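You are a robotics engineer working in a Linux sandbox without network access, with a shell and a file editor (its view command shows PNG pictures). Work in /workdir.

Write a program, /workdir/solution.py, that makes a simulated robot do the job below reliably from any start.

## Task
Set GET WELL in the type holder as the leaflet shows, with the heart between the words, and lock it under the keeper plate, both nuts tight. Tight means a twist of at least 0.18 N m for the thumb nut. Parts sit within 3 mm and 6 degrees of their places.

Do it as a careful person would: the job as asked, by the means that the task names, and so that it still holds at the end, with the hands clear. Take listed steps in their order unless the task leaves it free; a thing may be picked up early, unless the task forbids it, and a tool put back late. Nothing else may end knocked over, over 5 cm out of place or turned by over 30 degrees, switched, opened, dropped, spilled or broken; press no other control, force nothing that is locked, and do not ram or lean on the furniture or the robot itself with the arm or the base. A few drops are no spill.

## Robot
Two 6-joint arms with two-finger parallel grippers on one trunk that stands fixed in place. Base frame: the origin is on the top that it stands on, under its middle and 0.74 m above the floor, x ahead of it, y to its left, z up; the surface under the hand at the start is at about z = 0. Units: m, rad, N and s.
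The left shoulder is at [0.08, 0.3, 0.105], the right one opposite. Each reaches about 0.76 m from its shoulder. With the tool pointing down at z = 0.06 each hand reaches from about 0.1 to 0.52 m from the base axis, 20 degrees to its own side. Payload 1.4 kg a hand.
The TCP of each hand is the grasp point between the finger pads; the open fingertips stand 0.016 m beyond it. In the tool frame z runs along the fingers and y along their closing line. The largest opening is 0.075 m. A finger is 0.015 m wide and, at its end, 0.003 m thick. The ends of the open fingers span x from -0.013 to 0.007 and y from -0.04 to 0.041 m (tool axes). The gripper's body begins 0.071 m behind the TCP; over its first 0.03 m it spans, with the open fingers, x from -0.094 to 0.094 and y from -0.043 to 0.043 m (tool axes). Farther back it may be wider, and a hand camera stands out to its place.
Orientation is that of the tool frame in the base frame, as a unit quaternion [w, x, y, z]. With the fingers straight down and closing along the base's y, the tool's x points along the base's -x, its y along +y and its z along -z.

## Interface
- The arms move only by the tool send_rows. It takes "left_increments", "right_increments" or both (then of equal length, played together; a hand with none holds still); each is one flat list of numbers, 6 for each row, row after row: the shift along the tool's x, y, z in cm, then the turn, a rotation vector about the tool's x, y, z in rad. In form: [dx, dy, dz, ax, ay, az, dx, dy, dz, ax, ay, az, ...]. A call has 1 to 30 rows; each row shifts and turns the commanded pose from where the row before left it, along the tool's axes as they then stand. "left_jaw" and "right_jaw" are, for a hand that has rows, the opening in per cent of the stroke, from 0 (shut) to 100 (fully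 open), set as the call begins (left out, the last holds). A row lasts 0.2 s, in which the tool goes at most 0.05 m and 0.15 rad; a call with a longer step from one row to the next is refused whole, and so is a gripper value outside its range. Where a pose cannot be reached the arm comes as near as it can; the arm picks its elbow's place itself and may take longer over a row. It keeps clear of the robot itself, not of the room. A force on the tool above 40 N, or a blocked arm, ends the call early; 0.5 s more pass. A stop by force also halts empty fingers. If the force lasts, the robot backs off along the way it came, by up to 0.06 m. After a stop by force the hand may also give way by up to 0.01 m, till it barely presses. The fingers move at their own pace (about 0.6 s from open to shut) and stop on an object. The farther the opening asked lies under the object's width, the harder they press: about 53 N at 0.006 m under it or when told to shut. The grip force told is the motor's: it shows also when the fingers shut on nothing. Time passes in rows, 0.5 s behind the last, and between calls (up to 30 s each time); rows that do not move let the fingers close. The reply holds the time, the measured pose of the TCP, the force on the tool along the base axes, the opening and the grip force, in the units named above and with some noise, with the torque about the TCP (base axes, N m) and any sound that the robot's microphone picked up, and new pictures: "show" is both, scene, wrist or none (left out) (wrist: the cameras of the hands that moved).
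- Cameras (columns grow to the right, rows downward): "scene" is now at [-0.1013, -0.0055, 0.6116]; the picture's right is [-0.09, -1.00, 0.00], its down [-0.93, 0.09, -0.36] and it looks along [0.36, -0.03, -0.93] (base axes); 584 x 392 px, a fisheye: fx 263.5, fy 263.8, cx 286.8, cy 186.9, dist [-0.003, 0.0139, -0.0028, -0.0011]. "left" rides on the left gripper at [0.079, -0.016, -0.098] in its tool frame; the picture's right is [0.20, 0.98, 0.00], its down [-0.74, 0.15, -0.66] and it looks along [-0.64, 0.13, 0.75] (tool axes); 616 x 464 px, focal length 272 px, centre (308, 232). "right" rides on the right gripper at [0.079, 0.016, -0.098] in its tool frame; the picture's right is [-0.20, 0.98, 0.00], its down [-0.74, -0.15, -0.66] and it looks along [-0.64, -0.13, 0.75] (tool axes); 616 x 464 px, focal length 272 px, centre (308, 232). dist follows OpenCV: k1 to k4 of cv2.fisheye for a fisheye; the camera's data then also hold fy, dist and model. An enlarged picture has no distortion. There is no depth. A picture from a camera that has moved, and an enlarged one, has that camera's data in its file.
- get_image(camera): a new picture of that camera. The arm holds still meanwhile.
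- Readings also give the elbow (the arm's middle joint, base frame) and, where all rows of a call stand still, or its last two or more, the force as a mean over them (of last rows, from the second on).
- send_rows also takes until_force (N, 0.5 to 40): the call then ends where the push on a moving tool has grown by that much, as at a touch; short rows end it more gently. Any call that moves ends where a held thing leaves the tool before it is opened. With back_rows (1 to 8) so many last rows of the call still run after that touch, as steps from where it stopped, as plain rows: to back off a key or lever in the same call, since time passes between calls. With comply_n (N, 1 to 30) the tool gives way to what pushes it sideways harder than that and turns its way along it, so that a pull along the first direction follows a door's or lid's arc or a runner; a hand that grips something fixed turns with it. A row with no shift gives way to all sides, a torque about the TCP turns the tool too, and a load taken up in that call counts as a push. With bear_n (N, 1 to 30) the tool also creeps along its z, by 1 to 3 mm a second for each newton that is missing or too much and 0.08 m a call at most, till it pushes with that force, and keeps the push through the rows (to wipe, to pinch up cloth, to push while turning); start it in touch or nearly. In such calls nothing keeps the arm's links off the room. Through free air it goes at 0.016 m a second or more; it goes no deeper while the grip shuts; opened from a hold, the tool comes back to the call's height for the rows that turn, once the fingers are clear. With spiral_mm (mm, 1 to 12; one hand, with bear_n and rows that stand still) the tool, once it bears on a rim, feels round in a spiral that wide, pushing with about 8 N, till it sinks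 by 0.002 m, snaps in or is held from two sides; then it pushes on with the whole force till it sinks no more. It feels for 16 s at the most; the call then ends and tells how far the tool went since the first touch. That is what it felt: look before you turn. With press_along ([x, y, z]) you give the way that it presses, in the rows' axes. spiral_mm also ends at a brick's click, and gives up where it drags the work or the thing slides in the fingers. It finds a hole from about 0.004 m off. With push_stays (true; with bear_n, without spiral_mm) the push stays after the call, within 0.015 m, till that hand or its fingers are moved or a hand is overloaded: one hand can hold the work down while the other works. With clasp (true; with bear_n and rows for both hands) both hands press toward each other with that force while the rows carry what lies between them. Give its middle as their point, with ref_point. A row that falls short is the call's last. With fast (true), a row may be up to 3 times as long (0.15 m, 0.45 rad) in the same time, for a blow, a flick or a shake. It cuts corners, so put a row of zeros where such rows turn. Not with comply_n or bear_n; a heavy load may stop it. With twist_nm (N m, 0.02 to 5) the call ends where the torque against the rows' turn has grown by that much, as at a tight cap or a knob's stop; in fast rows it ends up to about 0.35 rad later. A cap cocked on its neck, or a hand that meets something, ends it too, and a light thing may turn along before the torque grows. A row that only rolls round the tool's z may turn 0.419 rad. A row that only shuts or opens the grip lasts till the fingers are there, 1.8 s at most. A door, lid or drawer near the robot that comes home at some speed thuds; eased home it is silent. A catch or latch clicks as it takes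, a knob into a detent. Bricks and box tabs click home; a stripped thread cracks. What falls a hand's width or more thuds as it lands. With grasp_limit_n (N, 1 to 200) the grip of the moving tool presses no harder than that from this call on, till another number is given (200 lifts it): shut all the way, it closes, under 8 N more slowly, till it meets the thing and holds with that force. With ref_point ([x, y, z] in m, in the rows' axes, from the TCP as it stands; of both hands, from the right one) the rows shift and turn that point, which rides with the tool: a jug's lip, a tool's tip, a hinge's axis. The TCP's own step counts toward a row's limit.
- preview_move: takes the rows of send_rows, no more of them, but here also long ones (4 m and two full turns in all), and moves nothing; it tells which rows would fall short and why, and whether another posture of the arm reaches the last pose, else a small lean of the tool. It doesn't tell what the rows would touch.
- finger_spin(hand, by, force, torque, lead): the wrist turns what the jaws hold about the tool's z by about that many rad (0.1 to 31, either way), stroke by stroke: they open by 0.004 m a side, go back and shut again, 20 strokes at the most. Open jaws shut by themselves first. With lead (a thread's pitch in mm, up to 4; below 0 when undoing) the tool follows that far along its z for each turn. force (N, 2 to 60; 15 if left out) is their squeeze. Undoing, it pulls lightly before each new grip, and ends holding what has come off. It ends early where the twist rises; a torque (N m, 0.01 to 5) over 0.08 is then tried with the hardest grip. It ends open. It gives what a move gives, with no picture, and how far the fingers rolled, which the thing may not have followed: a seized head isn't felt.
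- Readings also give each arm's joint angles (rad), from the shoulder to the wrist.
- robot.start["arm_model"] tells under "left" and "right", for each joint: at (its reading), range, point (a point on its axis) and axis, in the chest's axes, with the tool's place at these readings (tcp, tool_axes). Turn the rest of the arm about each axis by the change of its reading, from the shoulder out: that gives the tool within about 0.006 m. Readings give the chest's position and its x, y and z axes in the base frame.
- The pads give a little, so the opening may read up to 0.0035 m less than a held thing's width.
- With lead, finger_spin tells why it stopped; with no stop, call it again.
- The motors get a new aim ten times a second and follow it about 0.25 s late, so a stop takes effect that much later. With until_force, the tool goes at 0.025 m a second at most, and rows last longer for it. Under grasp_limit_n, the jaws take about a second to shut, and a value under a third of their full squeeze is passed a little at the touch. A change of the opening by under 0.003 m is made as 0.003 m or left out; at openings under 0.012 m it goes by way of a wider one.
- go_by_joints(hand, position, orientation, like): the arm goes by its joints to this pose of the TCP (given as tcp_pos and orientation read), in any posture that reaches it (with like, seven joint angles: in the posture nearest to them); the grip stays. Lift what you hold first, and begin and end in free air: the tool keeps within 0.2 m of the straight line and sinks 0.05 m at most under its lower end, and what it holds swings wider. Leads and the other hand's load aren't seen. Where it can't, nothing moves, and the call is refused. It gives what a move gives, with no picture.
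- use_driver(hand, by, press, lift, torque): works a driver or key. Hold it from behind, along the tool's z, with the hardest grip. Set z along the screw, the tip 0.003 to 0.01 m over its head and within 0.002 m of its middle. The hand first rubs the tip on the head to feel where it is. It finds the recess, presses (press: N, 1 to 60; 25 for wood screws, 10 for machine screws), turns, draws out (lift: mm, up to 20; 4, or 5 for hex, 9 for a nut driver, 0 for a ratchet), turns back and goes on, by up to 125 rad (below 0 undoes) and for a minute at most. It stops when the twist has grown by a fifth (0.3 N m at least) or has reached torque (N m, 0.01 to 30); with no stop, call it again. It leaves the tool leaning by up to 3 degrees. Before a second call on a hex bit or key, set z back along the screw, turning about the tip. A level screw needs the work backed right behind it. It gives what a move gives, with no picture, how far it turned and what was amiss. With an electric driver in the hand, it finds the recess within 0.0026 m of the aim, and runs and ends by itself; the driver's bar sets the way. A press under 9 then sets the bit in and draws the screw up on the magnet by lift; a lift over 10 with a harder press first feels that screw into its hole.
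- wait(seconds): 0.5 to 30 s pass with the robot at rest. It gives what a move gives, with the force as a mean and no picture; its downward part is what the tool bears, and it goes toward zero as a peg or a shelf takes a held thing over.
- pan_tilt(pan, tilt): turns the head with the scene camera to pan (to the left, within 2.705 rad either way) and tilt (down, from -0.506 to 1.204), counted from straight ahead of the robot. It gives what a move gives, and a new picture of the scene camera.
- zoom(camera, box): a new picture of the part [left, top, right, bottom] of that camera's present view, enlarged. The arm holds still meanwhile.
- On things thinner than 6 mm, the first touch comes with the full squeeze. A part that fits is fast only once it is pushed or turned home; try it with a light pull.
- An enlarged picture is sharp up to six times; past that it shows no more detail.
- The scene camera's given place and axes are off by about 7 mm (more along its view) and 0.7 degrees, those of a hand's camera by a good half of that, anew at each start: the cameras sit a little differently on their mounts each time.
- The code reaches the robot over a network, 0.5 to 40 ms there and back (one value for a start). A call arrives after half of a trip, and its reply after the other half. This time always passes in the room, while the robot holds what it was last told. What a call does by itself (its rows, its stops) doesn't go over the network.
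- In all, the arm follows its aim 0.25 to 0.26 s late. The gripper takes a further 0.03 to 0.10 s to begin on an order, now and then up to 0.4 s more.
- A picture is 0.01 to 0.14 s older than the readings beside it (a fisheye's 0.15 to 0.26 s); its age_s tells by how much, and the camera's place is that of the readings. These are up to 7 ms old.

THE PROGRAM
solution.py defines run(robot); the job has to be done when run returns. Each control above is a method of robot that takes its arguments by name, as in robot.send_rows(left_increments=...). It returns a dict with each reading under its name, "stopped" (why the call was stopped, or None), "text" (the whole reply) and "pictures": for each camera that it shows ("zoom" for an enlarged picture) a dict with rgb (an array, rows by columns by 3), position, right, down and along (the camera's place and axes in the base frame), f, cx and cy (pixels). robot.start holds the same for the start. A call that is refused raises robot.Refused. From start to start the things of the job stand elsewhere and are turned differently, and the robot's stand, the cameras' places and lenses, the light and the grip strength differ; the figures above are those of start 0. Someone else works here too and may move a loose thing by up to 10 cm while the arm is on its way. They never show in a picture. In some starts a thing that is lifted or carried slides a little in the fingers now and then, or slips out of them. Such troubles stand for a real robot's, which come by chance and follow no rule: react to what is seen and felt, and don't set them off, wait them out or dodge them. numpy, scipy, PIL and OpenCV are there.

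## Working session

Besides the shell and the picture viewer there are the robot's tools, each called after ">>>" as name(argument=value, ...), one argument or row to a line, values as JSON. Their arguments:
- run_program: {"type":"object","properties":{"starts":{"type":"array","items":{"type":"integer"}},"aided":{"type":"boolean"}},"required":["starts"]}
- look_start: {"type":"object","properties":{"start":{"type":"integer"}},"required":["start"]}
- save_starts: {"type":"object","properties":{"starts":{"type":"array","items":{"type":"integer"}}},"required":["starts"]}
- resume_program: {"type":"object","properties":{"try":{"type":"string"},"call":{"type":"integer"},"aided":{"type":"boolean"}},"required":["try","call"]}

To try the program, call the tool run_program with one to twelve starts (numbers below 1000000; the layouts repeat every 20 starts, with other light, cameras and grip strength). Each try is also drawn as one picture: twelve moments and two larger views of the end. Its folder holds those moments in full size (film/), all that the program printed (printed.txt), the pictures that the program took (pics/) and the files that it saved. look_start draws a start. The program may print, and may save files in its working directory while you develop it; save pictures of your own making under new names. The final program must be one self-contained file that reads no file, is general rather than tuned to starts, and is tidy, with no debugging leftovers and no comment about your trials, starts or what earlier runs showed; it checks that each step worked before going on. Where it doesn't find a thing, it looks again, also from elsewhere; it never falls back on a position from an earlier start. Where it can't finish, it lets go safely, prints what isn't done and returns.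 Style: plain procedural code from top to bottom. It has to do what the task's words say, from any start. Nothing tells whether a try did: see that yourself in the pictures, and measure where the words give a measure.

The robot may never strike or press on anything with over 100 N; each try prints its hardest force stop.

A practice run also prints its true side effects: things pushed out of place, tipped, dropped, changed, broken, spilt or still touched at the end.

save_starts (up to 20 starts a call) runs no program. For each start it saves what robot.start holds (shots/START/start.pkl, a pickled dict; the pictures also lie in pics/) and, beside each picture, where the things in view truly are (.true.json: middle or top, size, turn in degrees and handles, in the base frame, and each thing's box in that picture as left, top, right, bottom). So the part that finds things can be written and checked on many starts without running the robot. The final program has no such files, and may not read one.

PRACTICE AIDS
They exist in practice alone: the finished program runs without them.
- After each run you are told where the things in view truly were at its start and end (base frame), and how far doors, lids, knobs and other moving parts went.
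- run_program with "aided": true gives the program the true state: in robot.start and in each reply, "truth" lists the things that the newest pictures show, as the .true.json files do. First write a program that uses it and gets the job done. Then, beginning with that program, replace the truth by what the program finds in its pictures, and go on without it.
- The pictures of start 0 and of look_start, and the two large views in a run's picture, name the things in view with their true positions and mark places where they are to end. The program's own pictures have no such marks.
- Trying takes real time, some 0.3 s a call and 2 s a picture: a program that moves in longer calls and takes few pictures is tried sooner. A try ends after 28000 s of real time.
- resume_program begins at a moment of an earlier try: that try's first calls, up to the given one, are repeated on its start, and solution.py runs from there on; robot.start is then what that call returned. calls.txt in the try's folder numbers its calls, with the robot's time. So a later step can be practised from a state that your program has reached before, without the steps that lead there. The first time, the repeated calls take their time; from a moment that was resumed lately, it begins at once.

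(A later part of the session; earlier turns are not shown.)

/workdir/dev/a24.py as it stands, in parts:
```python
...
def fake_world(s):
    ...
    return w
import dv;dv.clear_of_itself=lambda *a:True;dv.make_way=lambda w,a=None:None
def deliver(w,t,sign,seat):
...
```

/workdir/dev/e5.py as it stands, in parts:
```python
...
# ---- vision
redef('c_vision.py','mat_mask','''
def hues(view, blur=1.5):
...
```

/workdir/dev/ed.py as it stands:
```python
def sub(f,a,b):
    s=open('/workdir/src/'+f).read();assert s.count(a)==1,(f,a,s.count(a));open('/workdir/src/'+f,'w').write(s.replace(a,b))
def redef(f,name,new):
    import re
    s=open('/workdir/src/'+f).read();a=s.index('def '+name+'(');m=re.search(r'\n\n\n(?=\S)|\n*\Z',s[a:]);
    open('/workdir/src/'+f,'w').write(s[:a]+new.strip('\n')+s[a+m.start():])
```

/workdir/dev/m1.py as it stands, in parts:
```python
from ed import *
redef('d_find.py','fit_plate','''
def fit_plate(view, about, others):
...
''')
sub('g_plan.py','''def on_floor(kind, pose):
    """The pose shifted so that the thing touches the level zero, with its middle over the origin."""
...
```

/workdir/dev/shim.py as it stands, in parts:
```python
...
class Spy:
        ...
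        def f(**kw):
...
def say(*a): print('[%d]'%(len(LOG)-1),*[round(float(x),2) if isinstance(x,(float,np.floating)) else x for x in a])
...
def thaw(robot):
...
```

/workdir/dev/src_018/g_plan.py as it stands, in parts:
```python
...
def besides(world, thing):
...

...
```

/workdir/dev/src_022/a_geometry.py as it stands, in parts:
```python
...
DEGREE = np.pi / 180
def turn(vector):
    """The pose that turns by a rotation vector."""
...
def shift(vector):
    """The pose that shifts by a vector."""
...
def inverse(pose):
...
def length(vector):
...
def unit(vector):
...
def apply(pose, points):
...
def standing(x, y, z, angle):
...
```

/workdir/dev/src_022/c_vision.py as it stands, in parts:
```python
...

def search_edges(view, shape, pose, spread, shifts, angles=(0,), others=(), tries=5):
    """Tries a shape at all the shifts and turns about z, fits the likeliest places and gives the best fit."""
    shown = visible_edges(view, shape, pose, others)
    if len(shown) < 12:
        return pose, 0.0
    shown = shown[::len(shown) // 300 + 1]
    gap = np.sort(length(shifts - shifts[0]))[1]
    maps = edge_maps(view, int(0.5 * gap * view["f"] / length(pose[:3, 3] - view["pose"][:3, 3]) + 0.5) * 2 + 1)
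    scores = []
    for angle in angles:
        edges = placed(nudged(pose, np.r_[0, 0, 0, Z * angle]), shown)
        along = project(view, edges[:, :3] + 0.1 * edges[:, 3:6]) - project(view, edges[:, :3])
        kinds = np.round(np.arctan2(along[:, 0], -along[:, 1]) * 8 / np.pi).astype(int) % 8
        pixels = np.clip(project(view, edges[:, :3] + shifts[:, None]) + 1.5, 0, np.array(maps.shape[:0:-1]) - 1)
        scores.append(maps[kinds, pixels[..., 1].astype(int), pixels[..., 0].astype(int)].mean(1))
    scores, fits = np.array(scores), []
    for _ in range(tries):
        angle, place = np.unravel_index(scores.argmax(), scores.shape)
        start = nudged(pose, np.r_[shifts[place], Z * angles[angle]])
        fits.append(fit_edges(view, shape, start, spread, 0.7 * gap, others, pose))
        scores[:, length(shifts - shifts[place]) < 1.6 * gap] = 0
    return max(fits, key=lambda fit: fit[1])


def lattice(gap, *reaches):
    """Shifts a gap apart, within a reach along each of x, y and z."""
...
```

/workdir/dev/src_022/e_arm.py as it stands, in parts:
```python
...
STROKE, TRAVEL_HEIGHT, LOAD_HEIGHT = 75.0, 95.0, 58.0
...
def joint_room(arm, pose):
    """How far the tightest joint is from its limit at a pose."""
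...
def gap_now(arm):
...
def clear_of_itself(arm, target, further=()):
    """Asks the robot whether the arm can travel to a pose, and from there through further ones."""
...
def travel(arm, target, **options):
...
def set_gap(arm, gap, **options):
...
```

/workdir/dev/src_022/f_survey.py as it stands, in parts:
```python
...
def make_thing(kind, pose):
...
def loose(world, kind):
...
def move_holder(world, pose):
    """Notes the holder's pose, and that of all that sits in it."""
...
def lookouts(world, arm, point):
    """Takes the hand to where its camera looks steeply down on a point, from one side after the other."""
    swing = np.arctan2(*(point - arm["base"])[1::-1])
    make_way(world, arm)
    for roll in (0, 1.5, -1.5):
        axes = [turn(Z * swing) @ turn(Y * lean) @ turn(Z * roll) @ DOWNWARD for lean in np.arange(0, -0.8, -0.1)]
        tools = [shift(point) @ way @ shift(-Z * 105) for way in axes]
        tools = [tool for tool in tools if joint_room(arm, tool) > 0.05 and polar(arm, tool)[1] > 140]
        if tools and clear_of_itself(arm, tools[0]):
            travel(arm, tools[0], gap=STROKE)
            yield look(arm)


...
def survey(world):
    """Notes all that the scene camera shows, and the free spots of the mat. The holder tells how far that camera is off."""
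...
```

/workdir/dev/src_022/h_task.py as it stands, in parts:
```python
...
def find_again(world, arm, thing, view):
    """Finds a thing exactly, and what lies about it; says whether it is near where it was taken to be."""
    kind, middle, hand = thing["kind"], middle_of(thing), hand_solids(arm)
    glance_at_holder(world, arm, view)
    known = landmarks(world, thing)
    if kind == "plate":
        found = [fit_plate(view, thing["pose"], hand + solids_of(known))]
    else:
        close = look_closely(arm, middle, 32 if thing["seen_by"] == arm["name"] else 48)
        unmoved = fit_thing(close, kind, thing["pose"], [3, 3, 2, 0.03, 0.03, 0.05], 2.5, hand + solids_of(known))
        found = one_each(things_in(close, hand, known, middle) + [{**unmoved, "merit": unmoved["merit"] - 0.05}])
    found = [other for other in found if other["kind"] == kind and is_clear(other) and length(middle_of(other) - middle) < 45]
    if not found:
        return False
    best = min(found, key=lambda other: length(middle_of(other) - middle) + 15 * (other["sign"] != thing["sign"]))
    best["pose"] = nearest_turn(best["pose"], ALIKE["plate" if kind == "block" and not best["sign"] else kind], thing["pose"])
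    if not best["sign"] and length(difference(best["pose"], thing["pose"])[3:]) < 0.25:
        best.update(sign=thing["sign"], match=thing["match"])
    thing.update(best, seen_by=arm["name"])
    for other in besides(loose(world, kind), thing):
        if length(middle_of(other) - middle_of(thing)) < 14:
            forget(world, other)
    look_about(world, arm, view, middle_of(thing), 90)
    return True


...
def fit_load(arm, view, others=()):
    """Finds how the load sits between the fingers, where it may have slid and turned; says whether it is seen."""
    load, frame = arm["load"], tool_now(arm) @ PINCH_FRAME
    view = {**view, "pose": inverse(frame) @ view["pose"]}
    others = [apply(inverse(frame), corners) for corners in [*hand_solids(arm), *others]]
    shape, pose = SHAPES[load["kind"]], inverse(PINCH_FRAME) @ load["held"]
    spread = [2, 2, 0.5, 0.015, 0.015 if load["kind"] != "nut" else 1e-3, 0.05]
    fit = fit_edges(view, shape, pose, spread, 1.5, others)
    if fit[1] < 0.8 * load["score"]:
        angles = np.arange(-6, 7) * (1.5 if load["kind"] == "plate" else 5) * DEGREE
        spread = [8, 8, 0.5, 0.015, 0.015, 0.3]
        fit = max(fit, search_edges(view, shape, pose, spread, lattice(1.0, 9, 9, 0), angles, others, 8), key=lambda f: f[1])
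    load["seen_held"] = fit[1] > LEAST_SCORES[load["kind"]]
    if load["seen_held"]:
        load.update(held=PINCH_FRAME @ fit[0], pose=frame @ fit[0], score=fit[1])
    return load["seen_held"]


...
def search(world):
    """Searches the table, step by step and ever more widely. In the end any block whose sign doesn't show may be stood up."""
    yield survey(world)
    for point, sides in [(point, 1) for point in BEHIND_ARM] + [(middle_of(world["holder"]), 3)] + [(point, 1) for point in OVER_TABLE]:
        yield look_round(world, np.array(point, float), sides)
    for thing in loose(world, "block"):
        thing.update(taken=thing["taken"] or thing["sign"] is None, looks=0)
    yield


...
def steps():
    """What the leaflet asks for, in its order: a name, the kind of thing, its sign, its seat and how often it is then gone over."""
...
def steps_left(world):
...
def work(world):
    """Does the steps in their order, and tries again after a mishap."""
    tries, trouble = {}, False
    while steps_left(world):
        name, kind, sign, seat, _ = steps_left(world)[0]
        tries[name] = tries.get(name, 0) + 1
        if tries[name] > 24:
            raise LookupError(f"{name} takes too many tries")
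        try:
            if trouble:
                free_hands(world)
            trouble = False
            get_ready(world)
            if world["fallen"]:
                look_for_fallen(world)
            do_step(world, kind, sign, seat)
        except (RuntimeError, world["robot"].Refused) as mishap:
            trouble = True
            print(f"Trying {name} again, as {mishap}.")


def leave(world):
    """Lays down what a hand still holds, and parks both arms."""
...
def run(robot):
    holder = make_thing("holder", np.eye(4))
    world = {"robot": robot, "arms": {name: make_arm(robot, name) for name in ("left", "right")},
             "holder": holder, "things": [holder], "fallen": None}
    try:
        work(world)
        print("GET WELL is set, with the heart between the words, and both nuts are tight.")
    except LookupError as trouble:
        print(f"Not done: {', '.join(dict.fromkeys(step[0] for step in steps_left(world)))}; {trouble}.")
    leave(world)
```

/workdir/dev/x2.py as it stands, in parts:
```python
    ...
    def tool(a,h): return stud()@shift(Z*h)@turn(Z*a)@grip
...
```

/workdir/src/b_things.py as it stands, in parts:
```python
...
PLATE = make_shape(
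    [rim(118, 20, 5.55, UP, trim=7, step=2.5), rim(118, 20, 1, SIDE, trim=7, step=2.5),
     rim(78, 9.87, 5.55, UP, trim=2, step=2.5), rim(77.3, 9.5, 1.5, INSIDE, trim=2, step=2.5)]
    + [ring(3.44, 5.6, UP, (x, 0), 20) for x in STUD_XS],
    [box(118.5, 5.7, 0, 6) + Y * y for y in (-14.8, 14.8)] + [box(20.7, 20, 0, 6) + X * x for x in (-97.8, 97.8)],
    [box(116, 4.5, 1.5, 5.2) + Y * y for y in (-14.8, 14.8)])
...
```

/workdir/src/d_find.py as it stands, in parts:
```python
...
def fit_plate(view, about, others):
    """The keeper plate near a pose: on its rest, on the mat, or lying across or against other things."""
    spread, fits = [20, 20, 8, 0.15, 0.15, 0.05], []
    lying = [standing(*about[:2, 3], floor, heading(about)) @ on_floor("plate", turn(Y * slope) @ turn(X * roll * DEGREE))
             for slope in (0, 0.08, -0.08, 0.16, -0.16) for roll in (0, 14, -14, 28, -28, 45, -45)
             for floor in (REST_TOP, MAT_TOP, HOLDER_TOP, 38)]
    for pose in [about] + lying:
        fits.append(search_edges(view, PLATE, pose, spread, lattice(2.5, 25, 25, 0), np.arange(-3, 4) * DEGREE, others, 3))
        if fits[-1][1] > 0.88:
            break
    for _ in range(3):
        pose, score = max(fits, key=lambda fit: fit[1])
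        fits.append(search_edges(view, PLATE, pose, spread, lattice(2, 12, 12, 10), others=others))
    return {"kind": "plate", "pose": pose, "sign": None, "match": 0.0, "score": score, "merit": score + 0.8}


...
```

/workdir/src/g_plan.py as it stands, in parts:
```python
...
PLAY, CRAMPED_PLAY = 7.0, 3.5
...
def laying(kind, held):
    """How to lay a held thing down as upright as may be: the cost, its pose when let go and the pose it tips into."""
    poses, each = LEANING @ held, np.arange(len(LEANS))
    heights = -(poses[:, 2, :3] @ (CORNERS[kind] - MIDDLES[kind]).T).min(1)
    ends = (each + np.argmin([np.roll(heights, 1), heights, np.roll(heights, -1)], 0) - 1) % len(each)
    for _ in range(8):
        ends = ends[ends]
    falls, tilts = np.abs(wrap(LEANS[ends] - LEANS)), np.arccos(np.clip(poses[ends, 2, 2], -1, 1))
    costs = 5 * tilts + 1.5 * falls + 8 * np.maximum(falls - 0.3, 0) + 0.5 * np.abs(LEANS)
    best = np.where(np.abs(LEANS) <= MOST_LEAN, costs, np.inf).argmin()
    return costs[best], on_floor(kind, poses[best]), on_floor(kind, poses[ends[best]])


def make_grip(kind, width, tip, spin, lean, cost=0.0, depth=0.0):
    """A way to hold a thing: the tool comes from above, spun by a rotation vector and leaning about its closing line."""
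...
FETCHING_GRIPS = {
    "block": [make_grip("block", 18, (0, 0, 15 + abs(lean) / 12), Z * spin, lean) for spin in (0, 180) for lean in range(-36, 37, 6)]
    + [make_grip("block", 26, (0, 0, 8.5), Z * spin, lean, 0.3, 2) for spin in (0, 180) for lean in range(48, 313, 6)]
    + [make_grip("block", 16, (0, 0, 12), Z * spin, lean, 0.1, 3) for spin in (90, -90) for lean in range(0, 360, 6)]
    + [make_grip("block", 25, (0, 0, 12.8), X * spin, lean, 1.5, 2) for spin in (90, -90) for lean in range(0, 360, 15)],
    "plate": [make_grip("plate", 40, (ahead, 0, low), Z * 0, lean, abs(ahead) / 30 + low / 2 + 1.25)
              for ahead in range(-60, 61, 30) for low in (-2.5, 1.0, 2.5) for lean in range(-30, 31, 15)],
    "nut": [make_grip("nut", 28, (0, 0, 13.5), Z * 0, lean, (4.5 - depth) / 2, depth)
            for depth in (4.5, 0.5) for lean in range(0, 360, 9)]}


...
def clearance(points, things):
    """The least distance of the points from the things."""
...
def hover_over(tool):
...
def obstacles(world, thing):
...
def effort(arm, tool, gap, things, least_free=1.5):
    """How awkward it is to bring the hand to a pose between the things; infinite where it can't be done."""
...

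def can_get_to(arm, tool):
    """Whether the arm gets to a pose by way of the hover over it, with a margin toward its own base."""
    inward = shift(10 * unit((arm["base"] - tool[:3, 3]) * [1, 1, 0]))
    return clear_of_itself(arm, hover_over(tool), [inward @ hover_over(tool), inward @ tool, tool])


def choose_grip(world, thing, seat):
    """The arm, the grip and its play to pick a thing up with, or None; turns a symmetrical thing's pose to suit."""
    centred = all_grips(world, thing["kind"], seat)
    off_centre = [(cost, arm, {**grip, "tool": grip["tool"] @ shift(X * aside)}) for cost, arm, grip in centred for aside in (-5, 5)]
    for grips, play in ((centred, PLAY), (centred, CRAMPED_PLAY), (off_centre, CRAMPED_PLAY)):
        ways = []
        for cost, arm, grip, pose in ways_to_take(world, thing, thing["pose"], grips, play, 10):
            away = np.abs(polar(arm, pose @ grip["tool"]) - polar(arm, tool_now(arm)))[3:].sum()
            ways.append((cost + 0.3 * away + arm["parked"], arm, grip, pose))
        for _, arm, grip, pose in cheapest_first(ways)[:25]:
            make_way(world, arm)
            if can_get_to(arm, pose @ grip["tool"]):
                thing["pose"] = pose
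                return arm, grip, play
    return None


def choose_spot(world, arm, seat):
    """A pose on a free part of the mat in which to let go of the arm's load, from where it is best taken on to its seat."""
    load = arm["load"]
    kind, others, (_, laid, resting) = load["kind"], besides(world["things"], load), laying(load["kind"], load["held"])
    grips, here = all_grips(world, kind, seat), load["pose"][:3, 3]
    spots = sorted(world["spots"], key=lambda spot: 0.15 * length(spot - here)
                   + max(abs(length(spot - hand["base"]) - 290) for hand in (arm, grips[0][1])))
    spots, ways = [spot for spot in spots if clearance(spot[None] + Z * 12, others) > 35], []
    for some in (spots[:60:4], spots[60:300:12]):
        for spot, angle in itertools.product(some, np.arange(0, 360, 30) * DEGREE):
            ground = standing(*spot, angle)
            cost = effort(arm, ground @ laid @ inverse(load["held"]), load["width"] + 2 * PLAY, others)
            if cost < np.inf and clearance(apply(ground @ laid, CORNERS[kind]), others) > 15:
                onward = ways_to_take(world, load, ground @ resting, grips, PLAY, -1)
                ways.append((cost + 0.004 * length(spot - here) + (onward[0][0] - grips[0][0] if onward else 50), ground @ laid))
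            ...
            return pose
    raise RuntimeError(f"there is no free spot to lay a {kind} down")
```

```bash
cd /workdir/dev && cat > m2.py <<'EOF'
from ed import *
sub('d_find.py','''    for _ in range(3):
        pose, score = max(fits, key=lambda fit: fit[1])
        fits.append(search_edges(view, PLATE, pose, spread, lattice(2, 12, 12, 10), others=others))
''','''    for _ in range(3):
        fits.append(search_edges(view, PLATE, best_fit(fits)[0], spread, lattice(2, 12, 12, 10), others=others))
    pose, score = best_fit(fits)
''')
sub('c_vision.py','''def search_edges(view''','''def best_fit(fits):
    return max(fits, key=lambda fit: fit[1])


def search_edges(view''')
sub('c_vision.py','''    return max(fits, key=lambda fit: fit[1])


def lattice''','''    return best_fit(fits)


def lattice''')
sub('h_task.py','''        fit = max(fit, search_edges(view, shape, pose, spread, lattice(1.0, 9, 9, 0), angles, others, 8), key=lambda f: f[1])''',
'''        fit = best_fit([fit, search_edges(view, shape, pose, spread, lattice(1.0, 9, 9, 0), angles, others, 8)])''')
sub('h_task.py','''    pose, score = max(fits, key=lambda fit: fit[1])''','''    pose, score = best_fit(fits)''')
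# stand-up margin
sub('g_plan.py','''    costs = 5 * tilts + 1.5''','''    tilts = np.max([np.roll(tilts, doubt) for doubt in range(-9, 10)], 0)
    costs = 5 * tilts + 1.5''')
# grips
sub('g_plan.py','''for spin in (0, 180) for lean in range(-36, 37, 6)]
''','''for spin in (0, 180) for lean in range(-36, 37, 6)]
    + [make_grip("block", 23.5, (0, 0, 15.5 + abs(lean) / 12), Z * spin, lean, 4) for spin in (42, 138, 222, 318) for lean in range(-36, 37, 6)]
''')
sub('g_plan.py','''for low in (-2.5, 1.0, 2.5) for lean in range(-30, 31, 15)],
''','''for low in (-2.5, 1.0, 2.5) for lean in range(-30, 31, 15)]
    + [make_grip("plate", 10.3, (ahead, rail, low), Z * 0, lean, abs(ahead) / 30 + low / 2 + 3)
       for ahead in (-40, 0, 40) for rail in (-14.8, 14.8) for low in (-2.5, 1.0) for lean in range(-30, 31, 15)],
''')
redef('g_plan.py','can_get_to','''
def can_get_to(arm, tool, margin=10):
    """Whether the arm gets to a pose by way of the hover over it, with a margin toward its own base."""
    inward = shift(margin * unit((arm["base"] - tool[:3, 3]) * [1, 1, 0]))
    return clear_of_itself(arm, hover_over(tool), [inward @ hover_over(tool), inward @ tool, tool])
''')
sub('g_plan.py','''    for grips, play in ((centred, PLAY), (centred, CRAMPED_PLAY), (off_centre, CRAMPED_PLAY)):''',
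'''    for grips, play, margin in ((centred, PLAY, 10), (centred, CRAMPED_PLAY, 5), (off_centre, CRAMPED_PLAY, 0)):''')
sub('g_plan.py','''            if can_get_to(arm, pose @ grip["tool"]):''','''            if can_get_to(arm, pose @ grip["tool"], margin):''')
sub('g_plan.py','''            ground = standing(*spot, angle)
            cost =''','''            ground = standing(*spot, angle)
            if kind == "plate" and any(length(free - point).min() > 14 for point in apply(ground @ laid, np.outer([-100, -50, 50, 100], X))):
                continue
            cost =''')
sub('g_plan.py','''    spots, ways = [spot for spot in spots if clearance(spot[None] + Z * 12, others) > 35], []
''','''    spots, ways = [spot for spot in spots if clearance(spot[None] + Z * 12, others) > 35], []
    free = np.reshape(spots, (-1, 3))
''')
sub('f_survey.py','''for lean in np.arange(0, -0.8, -0.1)]''','''for lean in sorted(np.arange(-7, 7) / 10, key=abs)]''')
sub('f_survey.py','''        if tools and clear_of_itself(arm, tools[0]):
            travel(arm, tools[0], gap=STROKE)
''','''        tool = next((tool for tool in tools if clear_of_itself(arm, tool)), None)
        if tool is not None:
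            travel(arm, tool, gap=STROKE)
''')
sub('h_task.py','else 48)','else 56)')
sub('h_task.py','tries[name] > 24','tries[name] > 40')
sub('h_task.py','''        print(f"Not done: {', '.join(dict.fromkeys(step[0] for step in steps_left(world)))}; {trouble}.")''',
'''        undone = dict.fromkeys(name for name, kind, _, _, rounds in steps_left(world) if kind == "nut" or not rounds)
        print(f"Not done: {', '.join(undone)}; {trouble}.")''')
EOF
python m2.py; grep -n "def holds" -A3 ../src/h_task.py; grep -n "gap_now(arm) > 8\|width" ../src/h_task.py
```

```text
63:def holds(arm):
64-    return arm["load"] is not None and gap_now(arm) > 8
65-
66-
64:    return arm["load"] is not None and gap_now(arm) > 8
74:def shut_on(arm, width, force):
75:    """Shuts the fingers on a thing of a width; opens them again if they find something else."""
77:    if abs(set_gap(arm, 0, grasp_limit_n=force) - width + 1.5) > 4:
100:    move_to(arm, hover_over(thing["pose"] @ grip["tool"]) @ shift(Z * 15), 2.0, gap=grip["width"] + 2 * play)
111:    shut_on(arm, grip["width"], FULL_GRIP)
114:    thing.update(held=held, width=grip["width"], grip=grip, score=1.0, seen_held=False, taken=True, misses=0, looks=0, rounds=0)
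124:    set_gap(arm, load["width"] + 2 * PLAY - 4)
322:    wide = grip["width"] + 2 * PLAY
335:        shut_on(arm, grip["width"], FULL_GRIP if snug else LIGHT_GRIP)
```

```bash
cd /workdir/dev && cat > m3.py <<'EOF'
from ed import *
sub('h_task.py','gap_now(arm) > 8','gap_now(arm) > 5')
sub('g_plan.py','''    raise RuntimeError(f"there is no free spot''','''    survey(world)
    raise RuntimeError(f"there is no free spot''')
EOF
python m3.py; (python rp.py 022_start53 761 &  python rp.py 022_start57 289 & wait); ls st_*; cat ../build.sh; nproc
cat > x8.py <<'EOF'
SCEN=[(0,60,60,0,0),(0,25,60,0.03,0),(10,0,60,0,0.1),(0,90,60,0.1,0),(-8,10,45,0.1,0.12)]
def experiment(robot):
    global set_in,steps
    w=thaw(robot);orig=set_in;old=steps;steps=lambda:old()[:17]
    def fake(world,arm,seat):
        if SCEN:
            dx,dy,h,yaw,pitch=s=SCEN.pop(0)
            travel(arm,world['holder']['pose']@shift([dx,dy,h])@turn(Z*yaw)@turn(Y*pitch)@shift(-seat[:3,3])@seat@inverse(arm['load']['held']))
            set_gap(arm,50);set_gap(arm,0);say('======== DROP',s)
            raise RuntimeError('dropped')
        return orig(world,arm,seat)
    set_in=fake
    try: work(w);print('DONE')
    except LookupError as e: print('FAILED',e)
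    leave(w)
EOF
cd .. && ./build.sh dev/w1.py dev/st_022_start53_761.py dev/x8.py; sed -n 758,764p runs/022_start53/calls.txt | cut -c1-150
```

```text
st_010_start3_801.py
st_022_start53_761.py
st_022_start57_289.py
#!/bin/bash
# build.sh [extra dev files...]  -> dev build ; build.sh final -> clean
cd /workdir
if [ "$1" = final ]; then cat src/[a-y]_*.py > solution.py; else cat src/[a-y]_*.py dev/shim.py "$@" > solution.py; fi
python -m py_compile solution.py && wc -l solution.py
2
2155 solution.py
758 940.7 s get_image
759 942.3 s send_rows
760 943.8 s send_rows
761 943.9 s get_image
762 946.0 s send_rows
763 947.5 s send_rows
764 948.3 s go_by_joints
```

>>> resume_program(
  try="022_start53",
  call=761,
)

```text
start 53: the program ran to its end; ended at 1171 s after 164 calls; force stops 0; side effects: none; picture: runs/024_start53/film.png
truly, at the start (base frame, m): type holder middle [0.305, -0.08, 0.026], turned -90.0 degrees; letter g block middle [0.199, 0.191, 0.019], turned 29.0 degrees; letter t block middle [0.212, 0.144, 0.019], turned -96.0 degrees; heart block middle [0.228, -0.353, 0.019], turned 128.0 degrees; letter w block middle [0.466, -0.234, 0.019], turned -89.0 degrees; letter e block middle [0.399, 0.249, 0.019], turned -18.0 degrees; letter l block middle [0.165, -0.279, 0.013], turned -122.0 degrees; letter l block middle [0.315, 0.248, 0.019], turned 160.0 degrees; keeper plate middle [0.425, -0.08, 0.018], turned -90.0 degrees; thumb nut middle [0.395, 0.19, 0.015], turned -90.0 degrees; thumb nut middle [0.395, -0.35, 0.015], turned -90.0 degrees; letter c block middle [0.32, -0.28, 0.019], turned -83.0 degrees; letter f block middle [0.32, 0.12, 0.019], turned -90.0 degrees; gingham middle [0.298, 0.464, 0.024],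 its own corners [[0.328, 0.561, 0.003], [0.226, 0.501, 0.001], [0.268, 0.524, 0.027], [0.417, 0.381, 0.001]], 22% lying open; plate rest middle [0.425, -0.08, 0.011], turned -90.0 degrees; project board middle [0.475, -0.08, 0.003], turned -90.0 degrees
truly, at the end (base frame, m): type holder middle [0.305, -0.08, 0.026], turned -90.0 degrees; letter g block middle [0.305, -0.012, 0.029], turned -90.0 degrees; letter e block middle [0.305, -0.109, 0.029], turned -90.0 degrees; letter t block middle [0.305, -0.051, 0.029], turned -90.0 degrees; heart block middle [0.305, -0.07, 0.029], turned -90.0 degrees; letter w block middle [0.305, -0.09, 0.029], turned -90.0 degrees; letter e block middle [0.305, -0.031, 0.029], turned -90.0 degrees; letter l block middle [0.305, -0.129, 0.029], turned -90.0 degrees; letter l block middle [0.305, -0.148, 0.029], turned -90.0 degrees; keeper plate middle [0.352, -0.08, 0.019], turned -90.0 degrees; thumb nut middle [0.395, 0.19, 0.015], turned -90.0 degrees; thumb nut middle [0.395, -0.35, 0.015], turned -90.0 degrees; gingham middle [0.298, 0.464, 0.024], its own corners [[0.328, 0.561, 0.003], [0.226, 0.501, 0.001], [0.268, 0.524, 0.027], [0.417, 0.381, 0.001]], 22% lying open; letter c block middle [0.32, -0.28, 0.019], turned -83.0 degrees; letter f block middle [0.32, 0.12, 0.019], turned -90.0 degrees
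```

```bash
cd /workdir && grep -v '^$' runs/024_start53/printed.txt | cut -c1-230 | head -90
```

```text
Trying the keeper plate again, as the right arm stopped: stopped in row 8 (right hand): the held thing left the tool; the commanded pose is now the measured one.
[3] freed (382.7 -80.5 83.7 yaw -90.5 tilt 0.7)
[16] survey holder 0.00/0.00 [320 -80  22]! | C 0.93/2.28 [ 334 -281   18]! | nut 0.00/1.62 [ 409 -351   17]! | F 0.92/2.29 [336 119  18]! | nut 0.00/1.87 [413 189  16]! | plate 0.00/0.00 [370 -95  18]
[16] shift [ 9.23 -2.09  0.  ]
[20]   about holder 0.00/0.00 [321 -80  23]! | plate 0.00/1.76 [378 -98   9]!
[20]  found True plate:None (378.0 -98.3 6.0 yaw 89.7 tilt 0.5) s 0.96 m 1.76 0.00
[20]  studied plate:None 4
[21] grip plate:None (378.0 -98.3 6.0 yaw -90.3 tilt 0.5) right w 10.3 relay lean 15 play 7.0 calls 1
[23]   about plate 0.00/1.75 [378 -97   9]!
[23]  found True plate:None (378.0 -97.4 5.6 yaw -90.3 tilt 0.4) s 0.95 m 1.75 0.00
[33]    move_to off 5 3.2/1.0 elbow 1.65
[39]    move_to off 5 3.0/1.0 elbow 1.68
[42]  picked 19 gap 9.0 held off [-0.8 -0.4 -2.2] [-0.5 -0.2 -0. ] True p0.92 p0.90 p0.96
[43]  spot (311.0 -349.0 6.5 yaw 119.8 tilt 0.5)
[53]  laid 11
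[54] grip plate:None (311.0 -349.0 6.9 yaw 119.8 tilt 0.4) right w 40 set lean 0 play 7.0 calls 1
[56]   about plate 0.00/1.75 [ 313 -350    9]!T
[56]  found True plate:None (313.5 -350.3 5.5 yaw 119.6 tilt 0.4) s 0.95 m 1.75 0.00
[70]  picked 14 gap 39.3 held off [0.6 0.2 0.5] [0.3 0.1 0.4] True p0.92 p0.90 p0.92
[73] ======== DROP (0, 25, 60, 0.03, 0)
Trying the keeper plate again, as dropped.
[74] freed (346.6 -79.0 81.4 yaw -88.7 tilt 0.7)
[87] survey holder 0.00/0.00 [321 -80  23]! | C 0.93/2.28 [ 334 -281   18]! | nut 0.00/1.62 [ 409 -351   17]! | F 0.92/2.29 [336 119  18]! | nut 0.00/1.87 [413 189  16]! | plate 0.00/0.00 [365 -80  18]
[87] shift [ 9.23 -2.09  0.  ]
[91]   about holder 0.00/0.00 [321 -80  22]! | plate/t33 0.00/1.69 [368 -80  19]!
[91]  found True plate:None (366.2 -80.2 16.7 yaw 89.6 tilt 33.3) s 0.89 m 1.69 0.00
[91]  studied plate:None 4
[91] grip plate:None (366.2 -80.2 16.7 yaw 89.6 tilt 33.3) NONE calls 0
[94]   about plate/t33 0.00/1.69 [368 -81  19]!
[94]  found True plate:None (366.3 -80.5 16.5 yaw 89.7 tilt 33.3) s 0.89 m 1.69 0.00
[94]  studied plate:None 3
[94] grip plate:None (366.3 -80.5 16.5 yaw 89.7 tilt 33.3) NONE calls 0
[97]   about plate/t33 0.00/1.70 [368 -81  19]!
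[97]  found True plate:None (366.3 -80.7 16.4 yaw 89.8 tilt 33.3) s 0.90 m 1.70 0.00
[97]  studied plate:None 3
[97] grip plate:None (366.3 -80.7 16.4 yaw 89.8 tilt 33.3) NONE calls 0
[100]   about plate/t33 0.00/1.69 [368 -81  19]!
[100]  found True plate:None (366.3 -80.6 16.5 yaw 89.8 tilt 33.3) s 0.89 m 1.69 0.00
[100]  studied plate:None 3
[100] grip plate:None (366.3 -80.6 16.5 yaw 89.8 tilt 33.3) NONE calls 0
[103]  found True plate:None (366.3 -80.6 16.6 yaw 89.8 tilt 33.3) s 0.89 m 1.69 0.00
[103]  studied plate:None 3
[103] grip plate:None (366.3 -80.6 16.6 yaw 89.8 tilt 33.3) NONE calls 0
[106]   about plate/t33 0.00/1.70 [368 -81  19]!
[106]  found True plate:None (366.3 -80.7 16.4 yaw 89.8 tilt 33.3) s 0.90 m 1.70 0.00
[106]  studied plate:None 3
[106] grip plate:None (366.3 -80.7 16.4 yaw 89.8 tilt 33.3) NONE calls 0
[109]   about plate/t33 0.00/1.69 [368 -81  19]!
[109]  found True plate:None (366.2 -80.5 16.6 yaw 89.7 tilt 33.3) s 0.89 m 1.69 0.00
[109]  studied plate:None 3
[109] grip plate:None (366.2 -80.5 16.6 yaw 89.7 tilt 33.3) NONE calls 0
[112]   about plate/t33 0.00/1.69 [368 -80  19]!
[112]  found True plate:None (366.2 -80.3 16.7 yaw 89.6 tilt 33.4) s 0.89 m 1.69 0.00
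[112]  studied plate:None 3
[126]   about holder 0.00/0.00 [321 -80  23]!
[133]   about holder 0.00/0.00 [321 -80  22]!
[142]   about holder 0.00/0.00 [321 -80  23]!
[146]   about holder 0.00/0.00 [321 -80  22]!
[157]   about F 0.94/2.27 [328 120  18]!
FAILED the plate is not to be found within reach
[163] freed None
calls 165 cpu 36
```

```bash
cd /workdir/dev && cat > p4.py <<'EOF'
from a24 import *
import collections
for s in range(20):
    w=fake_world(s);print(s,w['holder']['pose'][:2,3].round(),end=' ')
print()
w=fake_world(13)
for name,kd,sign,seat,r in steps()[:8]:
    t=[t for t in loose(w,kd) if t['sign']==sign];t=t[0] if t else make_thing(kd,np.eye(4))
    if not any(t is x for x in w['things']): w['things'].append(t)
    t['seat']=seat;t['pose']=w['holder']['pose']@seat
dv.move_holder(w,standing(321,-80,23,-np.pi/2))
t=loose(w,'plate')[0];t['pose']=standing(366.3,-80.6,16.5,np.pi/2)@turn(X*33.3*DEGREE)
for n,arm in w['arms'].items():
  for rail in (14.8,):
    for skew in (0,-8,-15,-22,-30):
      for ahead in (-60,0,60):
        o=[]
        for spin in (0,180):
          for lean in (-30,-15,0,15,30):
            tool=t['pose']@shift([ahead,rail,-1])@turn(X*skew*DEGREE)@turn(Z*spin*DEGREE)@turn(X*np.pi)@turn(Y*lean*DEGREE)@shift(-Z*16)
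            room=min(joint_room(arm,tool),joint_room(arm,hover_over(tool)))
            e=effort(arm,tool,24.3,obstacles(w,t))
            o.append('%5.2f/%-4s'%(room,'%.0f'%e))
        print(n[0],skew,'%3d'%ahead,' '.join(o))
EOF
python p4.py
```

```text
0 [ 305. -130.] 1 [ 299. -138.] 2 [310. -66.] 3 [ 305. -130.] 4 [ 305. -130.] 5 [ 305. -230.] 6 [ 294. -201.] 7 [ 302. -135.] 8 [ 309. -176.] 9 [299. -56.] 10 [ 236. -177.] 11 [ 305. -230.] 12 [ 255. -280.] 13 [305. -80.] 14 [ 284. -140.] 15 [ 287. -131.] 16 [ 288. -150.] 17 [ 305. -130.] 18 [303. -46.] 19 [ 305. -130.] 
l 0 -60 -0.28/inf  -0.39/inf  -0.53/inf  -0.66/inf  -0.77/inf  -0.84/inf  -0.72/inf  -0.60/inf  -0.45/inf  -0.43/inf 
l 0   0 -0.31/inf  -0.46/inf  -0.57/inf  -0.68/inf  -0.79/inf  -0.86/inf  -0.75/inf  -0.64/inf  -0.52/inf  -0.29/inf 
l 0  60 -0.23/inf  -0.53/inf  -0.62/inf  -0.71/inf  -0.80/inf  -0.87/inf  -0.78/inf  -0.69/inf  -0.32/inf  -0.13/inf 
l -8 -60 -0.28/inf  -0.31/inf  -0.45/inf  -0.59/inf  -0.71/inf  -0.79/inf  -0.65/inf  -0.52/inf  -0.38/inf  -0.46/inf 
l -8   0 -0.04/inf  -0.37/inf  -0.49/inf  -0.61/inf  -0.73/inf  -0.80/inf  -0.68/inf  -0.56/inf  -0.28/inf  -0.33/inf 
l -8  60  0.05/12   -0.44/inf  -0.54/inf  -0.64/inf  -0.74/inf  -0.82/inf  -0.71/inf  -0.61/inf  -0.16/inf  -0.17/inf 
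l -15 -60 -0.28/inf  -0.28/inf  -0.39/inf  -0.53/inf  -0.67/inf  -0.74/inf  -0.60/inf  -0.45/inf  -0.42/inf  -0.48/inf 
l -15   0  0.20/13   -0.30/inf  -0.43/inf  -0.56/inf  -0.68/inf  -0.76/inf  -0.63/inf  -0.49/inf  -0.32/inf  -0.35/inf 
l -15  60  0.24/6    -0.18/inf  -0.47/inf  -0.58/inf  -0.70/inf  -0.78/inf  -0.66/inf  -0.29/inf  -0.20/inf  -0.20/inf 
l -22 -60  0.24/inf  -0.28/inf  -0.33/inf  -0.48/inf  -0.63/inf  -0.70/inf  -0.55/inf  -0.46/inf  -0.45/inf  -0.48/inf 
l -22   0  0.39/inf  -0.28/inf  -0.37/inf  -0.50/inf  -0.64/inf  -0.72/inf  -0.58/inf  -0.38/inf  -0.35/inf  -0.36/inf 
l -22  60  0.41/inf   0.06/10   -0.41/inf  -0.53/inf  -0.65/inf  -0.74/inf  -0.60/inf  -0.28/inf  -0.23/inf  -0.22/inf 
l -30 -60  0.49/inf  -0.28/inf  -0.28/inf  -0.43/inf  -0.59/inf  -0.66/inf  -0.58/inf  -0.51/inf  -0.47/inf  -0.48/inf 
l -30   0  0.57/inf   0.13/inf  -0.30/inf  -0.45/inf  -0.60/inf  -0.68/inf  -0.52/inf  -0.43/inf  -0.38/inf  -0.37/inf 
l -30  60  0.59/inf   0.27/inf  -0.17/inf  -0.47/inf  -0.61/inf  -0.70/inf  -0.43/inf  -0.33/inf  -0.26/inf  -0.23/inf 
r 0 -60 -0.90/inf  -0.66/inf  -0.43/inf  -0.26/inf  -0.13/inf  -0.24/inf  -0.39/inf  -0.61/inf  -0.78/inf  -0.84/inf 
r 0   0 -0.89/inf  -0.82/inf  -0.51/inf  -0.25/inf  -0.05/inf  -0.20/inf  -0.48/inf  -0.70/inf  -0.76/inf  -0.83/inf 
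r 0  60 -0.88/inf  -0.80/inf  -0.72/inf  -0.27/inf  -0.02/inf  -0.18/inf  -0.57/inf  -0.65/inf  -0.73/inf  -0.81/inf 
r -8 -60 -0.67/inf  -0.42/inf  -0.23/inf  -0.08/inf   0.03/9    -0.05/inf  -0.17/inf  -0.32/inf  -0.54/inf  -0.78/inf 
r -8   0 -0.84/inf  -0.61/inf  -0.28/inf  -0.06/inf   0.12/8     0.01/inf  -0.20/inf  -0.56/inf  -0.69/inf  -0.77/inf 
r -8  60 -0.83/inf  -0.73/inf  -0.40/inf  -0.07/inf  -0.05/inf   0.05/9    -0.32/inf  -0.57/inf  -0.66/inf  -0.75/inf 
r -15 -60 -0.47/inf  -0.25/inf  -0.08/inf   0.06/5     0.17/7     0.11/7    -0.00/inf  -0.14/inf  -0.32/inf  -0.56/inf 
r -15   0 -0.80/inf  -0.37/inf  -0.11/inf   0.04/5     0.11/7     0.18/7    -0.01/inf  -0.25/inf  -0.63/inf  -0.72/inf 
r -15  60 -0.79/inf  -0.68/inf  -0.19/inf  -0.11/inf  -0.08/inf   0.23/6    -0.07/inf  -0.51/inf  -0.60/inf  -0.71/inf 
r -22 -60 -0.32/inf  -0.10/inf   0.07/4     0.19/4     0.30/inf   0.26/inf   0.16/4     0.02/inf  -0.16/inf  -0.37/inf 
r -22   0 -0.53/inf  -0.20/inf  -0.07/inf   0.02/inf   0.09/inf   0.35/inf   0.16/4    -0.06/inf  -0.36/inf  -0.67/inf 
r -22  60 -0.75/inf  -0.38/inf  -0.20/inf  -0.14/inf  -0.10/inf   0.40/inf   0.12/4    -0.24/inf  -0.55/inf  -0.66/inf 
r -30 -60 -0.30/inf  -0.12/inf   0.05/inf   0.17/inf   0.29/inf   0.43/inf   0.33/inf   0.19/inf   0.01/inf  -0.21/inf 
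r -30   0 -0.41/inf  -0.26/inf  -0.11/inf  -0.01/inf   0.07/inf   0.52/inf   0.34/inf   0.12/inf  -0.14/inf  -0.63/inf 
r -30  60 -0.71/inf  -0.37/inf  -0.25/inf  -0.17/inf  -0.12/inf   0.58/inf   0.31/inf   0.00/inf  -0.49/inf  -0.62/inf 
```

```bash
cd /workdir/dev && cat > m4.py <<'EOF'
from ed import *
sub('g_plan.py','''    + [make_grip("plate", 10.3, (ahead, rail, low), Z * 0, lean, abs(ahead) / 30 + low / 2 + 3)
       for ahead in (-40, 0, 40) for rail in (-14.8, 14.8) for low in (-2.5, 1.0) for lean in range(-30, 31, 15)],
''','''    + [make_grip("plate", 10.3 + askew / 20, (ahead, side * 14.8, low), -X * side * askew, lean, abs(ahead) / 30 + low / 2 + 3 + askew / 10)
       for ahead in (-50, 0, 50) for side in (-1, 1) for low, askew in ((1.0, 0), (-2.5, 0), (-2.5, 14), (-2.5, 28))
       for lean in range(-30, 31, 15)],
''')
EOF
python m4.py; cat > p5.py <<'EOF'
from a24 import *
for s in (13,5,10,12,18,2):
  for name_,y,z,roll in (('far27',53,14.7,26.6),('far33',45.3,16.5,33.3),('far45',50,20,45),('far52',49,22,52),('top',29,32,32),('top45',28,37,45),('near27',-53,14.7,-26.6),('near45',-50,20,-45),('neartop',-29,32,-32),('flat',57,6,0),('onblocks',0,45,0),('onblocks2',12,41,0)):
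    w=fake_world(s)
    for name,kd,sign,seat,r in steps()[:8]:
        t=[t for t in loose(w,kd) if t['sign']==sign];t=t[0] if t else make_thing(kd,np.eye(4))
        if not any(t is x for x in w['things']): w['things'].append(t)
        t['seat']=seat;t['pose']=w['holder']['pose']@seat
    t=loose(w,'plate')[0];t['pose']=w['holder']['pose']@shift([5,y,z-23])@turn(-X*roll*DEGREE);t0=time.time()
    print(s,name_,'cl %.1f'%clearance(apply(t['pose'],lattice(2,118,20,0)),besides(w['things'],t)),deliver(w,t,None,steps()[16][3]),'%.0fs'%(time.time()-t0),flush=True)
EOF
sed -i 's/^import dv;dv.clear_of_itself=lambda \*a:True;/import dv;dv.survey=lambda w:None;dv.clear_of_itself=lambda *a:True;/' a24.py; python p5.py
```

```text
13 far27 cl 0.0 r10/39>(456,-220,t0>0)r40/0 1s
13 far33 cl 0.0 r11/24>(344,-379,t13>13)r40/13 1s
13 far45 cl 7.1 r11/22>(441,-219,t28>28)r10/28>(376,-412,t0>0)r40/0 4s
13 far52 cl 8.8 r11/37>(441,-219,t28>28)r10/28>(376,-412,t0>0)r40/0 2s
13 top cl 3.3 r40/42>(456,-316,t0>0)r40/0 1s
13 top45 cl 3.5 r11/22>(441,-267,t28>28)r10/28>(392,-188,t0>0)r40/0 4s
13 near27 cl 0.0 r40/26>(392,-188,t0>0)r40/0 1s
13 near45 cl 7.1 r11/30>(392,-188,t14>14)r40/14 1s
13 neartop cl 3.3 r40/31 1s
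13 flat cl 0.0 r10/14>(392,-156,t0>0)r40/0 1s
13 onblocks cl 0.0 r40/0 0s
13 onblocks2 cl 0.0 r40/0 0s
5 far27 cl 0.0  NOGRIP 0s
5 far33 cl 0.0 r11/24>(392,-258,t14>14)r40/14 1s
5 far45 cl 7.1 r11/22>(393,-306,t28>28)r10/28>(392,-290,t0>0)r40/0 5s
5 far52 cl 8.8  NOGRIP 0s
5 top cl 3.3  NOGRIP 1s
5 top45 cl 3.5 r11/22>(393,-322,t28>28)r10/28>(408,-322,t0>0)r40/0 5s
5 near27 cl 0.0 r40/26>(392,-290,t0>0)r40/0 1s
5 near45 cl 7.1 r11/30>(392,-258,t14>14)r40/14 1s
5 neartop cl 3.3 r40/31 1s
5 flat cl 0.0 r10/0>(392,-258,t0>0)r40/0 1s
5 onblocks cl 0.0 r40/0 1s
5 onblocks2 cl 0.0 r40/0 1s
10 far27 cl 0.0 r10/39>(372,-249,t0>0)r40/0 1s
10 far33 cl 0.0 r11/19>(356,-233,t13>13)r40/13 1s
10 far45 cl 7.1 r11/16>(357,-200,t28>28)r10/28>(372,-201,t0>0)r40/0 7s
10 far52 cl 8.8 r11/37>(357,-200,t28>28)r10/28>(372,-201,t0>0)r40/0 6s
10 top cl 3.3 l40/42>(292,-41,t0>0)r40/0 1s
10 top45 cl 3.5 r11/22>(357,-168,t28>28)r10/28>(356,-169,t0>0)r40/0 7s
10 near27 cl 0.0 r10/26>(340,-233,t0>0)r40/0 1s
10 near45 cl 7.1 r11/16>(325,-217,t28>28)r10/27>(340,-217,t0>0)r40/0 9s
10 neartop cl 3.3 r40/31 0s
10 flat cl 0.0 r10/0>(340,-201,t0>0)r40/0 1s
10 onblocks cl 0.0 r40/0 0s
10 onblocks2 cl 0.0 r40/0 1s
12 far27 cl 0.0  NOGRIP 0s
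12 far33 cl 0.0 r11/19>(342,-292,t13>13)r40/13 1s
12 far45 cl 7.1 r11/16>(343,-292,t28>28)r10/28>(342,-292,t0>0)r40/0 10s
12 far52 cl 8.8  NOGRIP 0s
12 top cl 3.3  NOGRIP 1s
12 top45 cl 3.5 r11/22>(343,-308,t28>28)r10/28>(342,-308,t0>0)r40/0 10s
12 near27 cl 0.0 r10/26>(342,-292,t0>0)r40/0 1s
12 near45 cl 7.1 r11/16>(343,-292,t28>28)r10/28>(342,-292,t0>0)r40/0 8s
12 neartop cl 3.3 r40/35 0s
12 flat cl 0.0 r10/0>(342,-292,t0>0)r40/0 1s
12 onblocks cl 0.0 r40/0 0s
12 onblocks2 cl 0.0 r40/0 1s
18 far27 cl 0.0 r10/39>(342,-345,t0>0)r40/0 1s
18 far33 cl 0.0 r11/24>(470,-264,t14>14)r40/14 2s
18 far45 cl 7.1 r11/22>(455,-264,t28>28)r10/28>(390,-393,t0>0)r40/0 4s
18 far52 cl 8.8 r11/37>(439,-248,t28>28)r10/28>(374,-377,t0>0)r40/0 4s
18 top cl 3.3 r40/42>(230,-249,t0>0)r40/0 2s
18 top45 cl 3.5 r11/22>(295,-296,t28>28)r10/28>(278,-297,t0>0)r40/0 4s
18 near27 cl 0.0 r40/26>(294,-313,t0>0)r40/0 1s
18 near45 cl 7.1 r11/30>(230,-57,t14>14)r40/14 1s
18 neartop cl 3.3 r40/31 1s
18 flat cl 0.0 r10/14>(390,-137,t0>0)r40/0 1s
18 onblocks cl 0.0 r40/0 0s
18 onblocks2 cl 0.0 r40/0 0s
2 far27 cl 0.0 r10/39>(440,-156,t0>0)r40/0 1s
2 far33 cl 0.0 r11/24>(328,-412,t14>14)r40/14 1s
2 far45 cl 7.1 r11/22>(457,-235,t28>28)r10/28>(344,-412,t0>0)r40/0 3s
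2 far52 cl 8.8 r11/37>(457,-235,t28>28)r10/28>(344,-412,t0>0)r40/0 3s
2 top cl 3.3 l40/42>(392,-28,t0>0)r40/0 1s
2 top45 cl 3.5 r11/22>(441,-139,t28>28)r10/28>(312,-380,t0>0)r40/0 3s
2 near27 cl 0.0 r40/26>(328,-380,t0>0)r40/0 1s
2 near45 cl 7.1 r11/30>(327,-380,t14>14)r40/14 1s
2 neartop cl 3.3 r40/31 1s
2 flat cl 0.0 r10/14>(328,-380,t0>0)r40/0 1s
2 onblocks cl 0.0 r40/0 0s
2 onblocks2 cl 0.0 r40/0 0s
```

```bash
cd /workdir/dev && cat > m5.py <<'EOF'
from ed import *
sub('g_plan.py','''       for ahead in (-50, 0, 50) for side in (-1, 1) for low, askew in ((1.0, 0), (-2.5, 0), (-2.5, 14), (-2.5, 28))
       for lean in range(-30, 31, 15)],
''','''       for ahead in (-50, 0, 50) for side in (-1, 1) for low in (-2.5, 1.0) for askew in (0, 14, 28) for lean in range(-30, 31, 15)],
''')
EOF
python m5.py; sed -i 's/for s in (13,5,10,12,18,2)/for s in (5,12,8)/' p5.py; python p5.py | grep -v "near\|onblocks"; sed -i 's/^SCEN=.*/SCEN=[(0,25,60,0.03,0),(10,0,60,0,0.1),(0,90,60,0.1,0),(-8,10,45,0.1,0.12),(0,40,60,0,0)]/' x8.py; cd ..; ./build.sh dev/w1.py dev/st_022_start53_761.py dev/x8.py
```

```text
5 far27 cl 0.0 r11/12>(392,-290,t13>13)r40/13 2s
5 far33 cl 0.0 r11/5>(393,-226,t28>28)r10/27>(392,-242,t0>0)r40/0 9s
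5 far45 cl 7.1 r11/22>(393,-306,t28>28)r10/28>(392,-290,t0>0)r40/0 7s
5 far52 cl 8.8  NOGRIP 0s
5 top cl 3.3 r11/23>(392,-322,t14>14)r40/14 1s
5 top45 cl 3.5 r11/22>(393,-322,t28>28)r10/28>(408,-322,t0>0)r40/0 7s
5 flat cl 0.0 r10/0>(392,-258,t0>0)r40/0 1s
12 far27 cl 0.0 r11/12>(342,-292,t13>13)r40/13 1s
12 far33 cl 0.0 r11/19>(342,-292,t13>13)r40/13 1s
12 far45 cl 7.1 r11/16>(343,-292,t28>28)r10/28>(342,-292,t0>0)r40/0 12s
12 far52 cl 8.8  NOGRIP 0s
12 top cl 3.3 r11/23>(342,-308,t14>14)r40/14 1s
12 top45 cl 3.5 r11/22>(343,-308,t28>28)r10/28>(342,-308,t0>0)r40/0 12s
12 flat cl 0.0 r10/0>(342,-292,t0>0)r40/0 1s
8 far27 cl 0.0 r11/12>(311,-430,t14>14)r40/14 1s
8 far33 cl 0.0 r11/24>(440,-253,t14>14)r40/14 2s
8 far45 cl 7.1 r11/22>(457,-205,t28>28)r10/28>(232,-94,t0>0)r40/0 2s
8 far52 cl 8.8 r11/37>(457,-205,t28>28)r10/28>(232,-94,t0>0)r40/0 2s
8 top cl 3.3 r11/23>(232,-94,t14>14)r40/14 1s
8 top45 cl 3.5 r11/22>(457,-189,t28>28)r10/28>(232,-78,t0>0)r40/0 3s
8 flat cl 0.0 r10/0>(312,-430,t0>0)r40/0 1s
2155 solution.py
```

>>> resume_program(
  try="022_start53",
  call=761,
)

```text
start 53: the program ran to its end; ended at 1588 s after 366 calls; force stops 0; side effects: none; picture: runs/025_start53/film.png
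truly, at the start (base frame, m): type holder middle [0.305, -0.08, 0.026], turned -90.0 degrees; letter g block middle [0.199, 0.191, 0.019], turned 29.0 degrees; letter t block middle [0.212, 0.144, 0.019], turned -96.0 degrees; heart block middle [0.228, -0.353, 0.019], turned 128.0 degrees; letter w block middle [0.466, -0.234, 0.019], turned -89.0 degrees; letter e block middle [0.399, 0.249, 0.019], turned -18.0 degrees; letter l block middle [0.165, -0.279, 0.013], turned -122.0 degrees; letter l block middle [0.315, 0.248, 0.019], turned 160.0 degrees; keeper plate middle [0.425, -0.08, 0.018], turned -90.0 degrees; thumb nut middle [0.395, 0.19, 0.015], turned -90.0 degrees; thumb nut middle [0.395, -0.35, 0.015], turned -90.0 degrees; letter c block middle [0.32, -0.28, 0.019], turned -83.0 degrees; letter f block middle [0.32, 0.12, 0.019], turned -90.0 degrees; gingham middle [0.298, 0.464, 0.024], its own corners [[0.328, 0.561, 0.003], [0.226, 0.501, 0.001], [0.268, 0.524, 0.027], [0.417, 0.381, 0.001]], 22% lying open; plate rest middle [0.425, -0.08, 0.011], turned -90.0 degrees; project board middle [0.475, -0.08, 0.003], turned -90.0 degrees
truly, at the end (base frame, m): type holder middle [0.305, -0.08, 0.026], turned -90.0 degrees; letter g block middle [0.305, -0.012, 0.029], turned -90.0 degrees; letter e block middle [0.305, -0.109, 0.029], turned -90.0 degrees; letter t block middle [0.305, -0.051, 0.029], turned -90.0 degrees; heart block middle [0.305, -0.07, 0.029], turned -90.0 degrees; letter w block middle [0.305, -0.09, 0.029], turned -90.0 degrees; letter e block middle [0.305, -0.031, 0.029], turned -90.0 degrees; letter l block middle [0.305, -0.129, 0.029], turned -90.0 degrees; letter l block middle [0.305, -0.148, 0.029], turned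 -90.0 degrees; keeper plate middle [0.305, -0.081, 0.031], turned -90.0 degrees; thumb nut middle [0.395, 0.19, 0.015], turned -90.0 degrees; thumb nut middle [0.395, -0.35, 0.015], turned -90.0 degrees; gingham middle [0.298, 0.464, 0.024], its own corners [[0.328, 0.561, 0.003], [0.226, 0.501, 0.001], [0.268, 0.524, 0.027], [0.417, 0.381, 0.001]], 22% lying open; letter c block middle [0.32, -0.28, 0.019], turned -83.0 degrees; letter f block middle [0.32, 0.12, 0.019], turned -90.0 degrees
```

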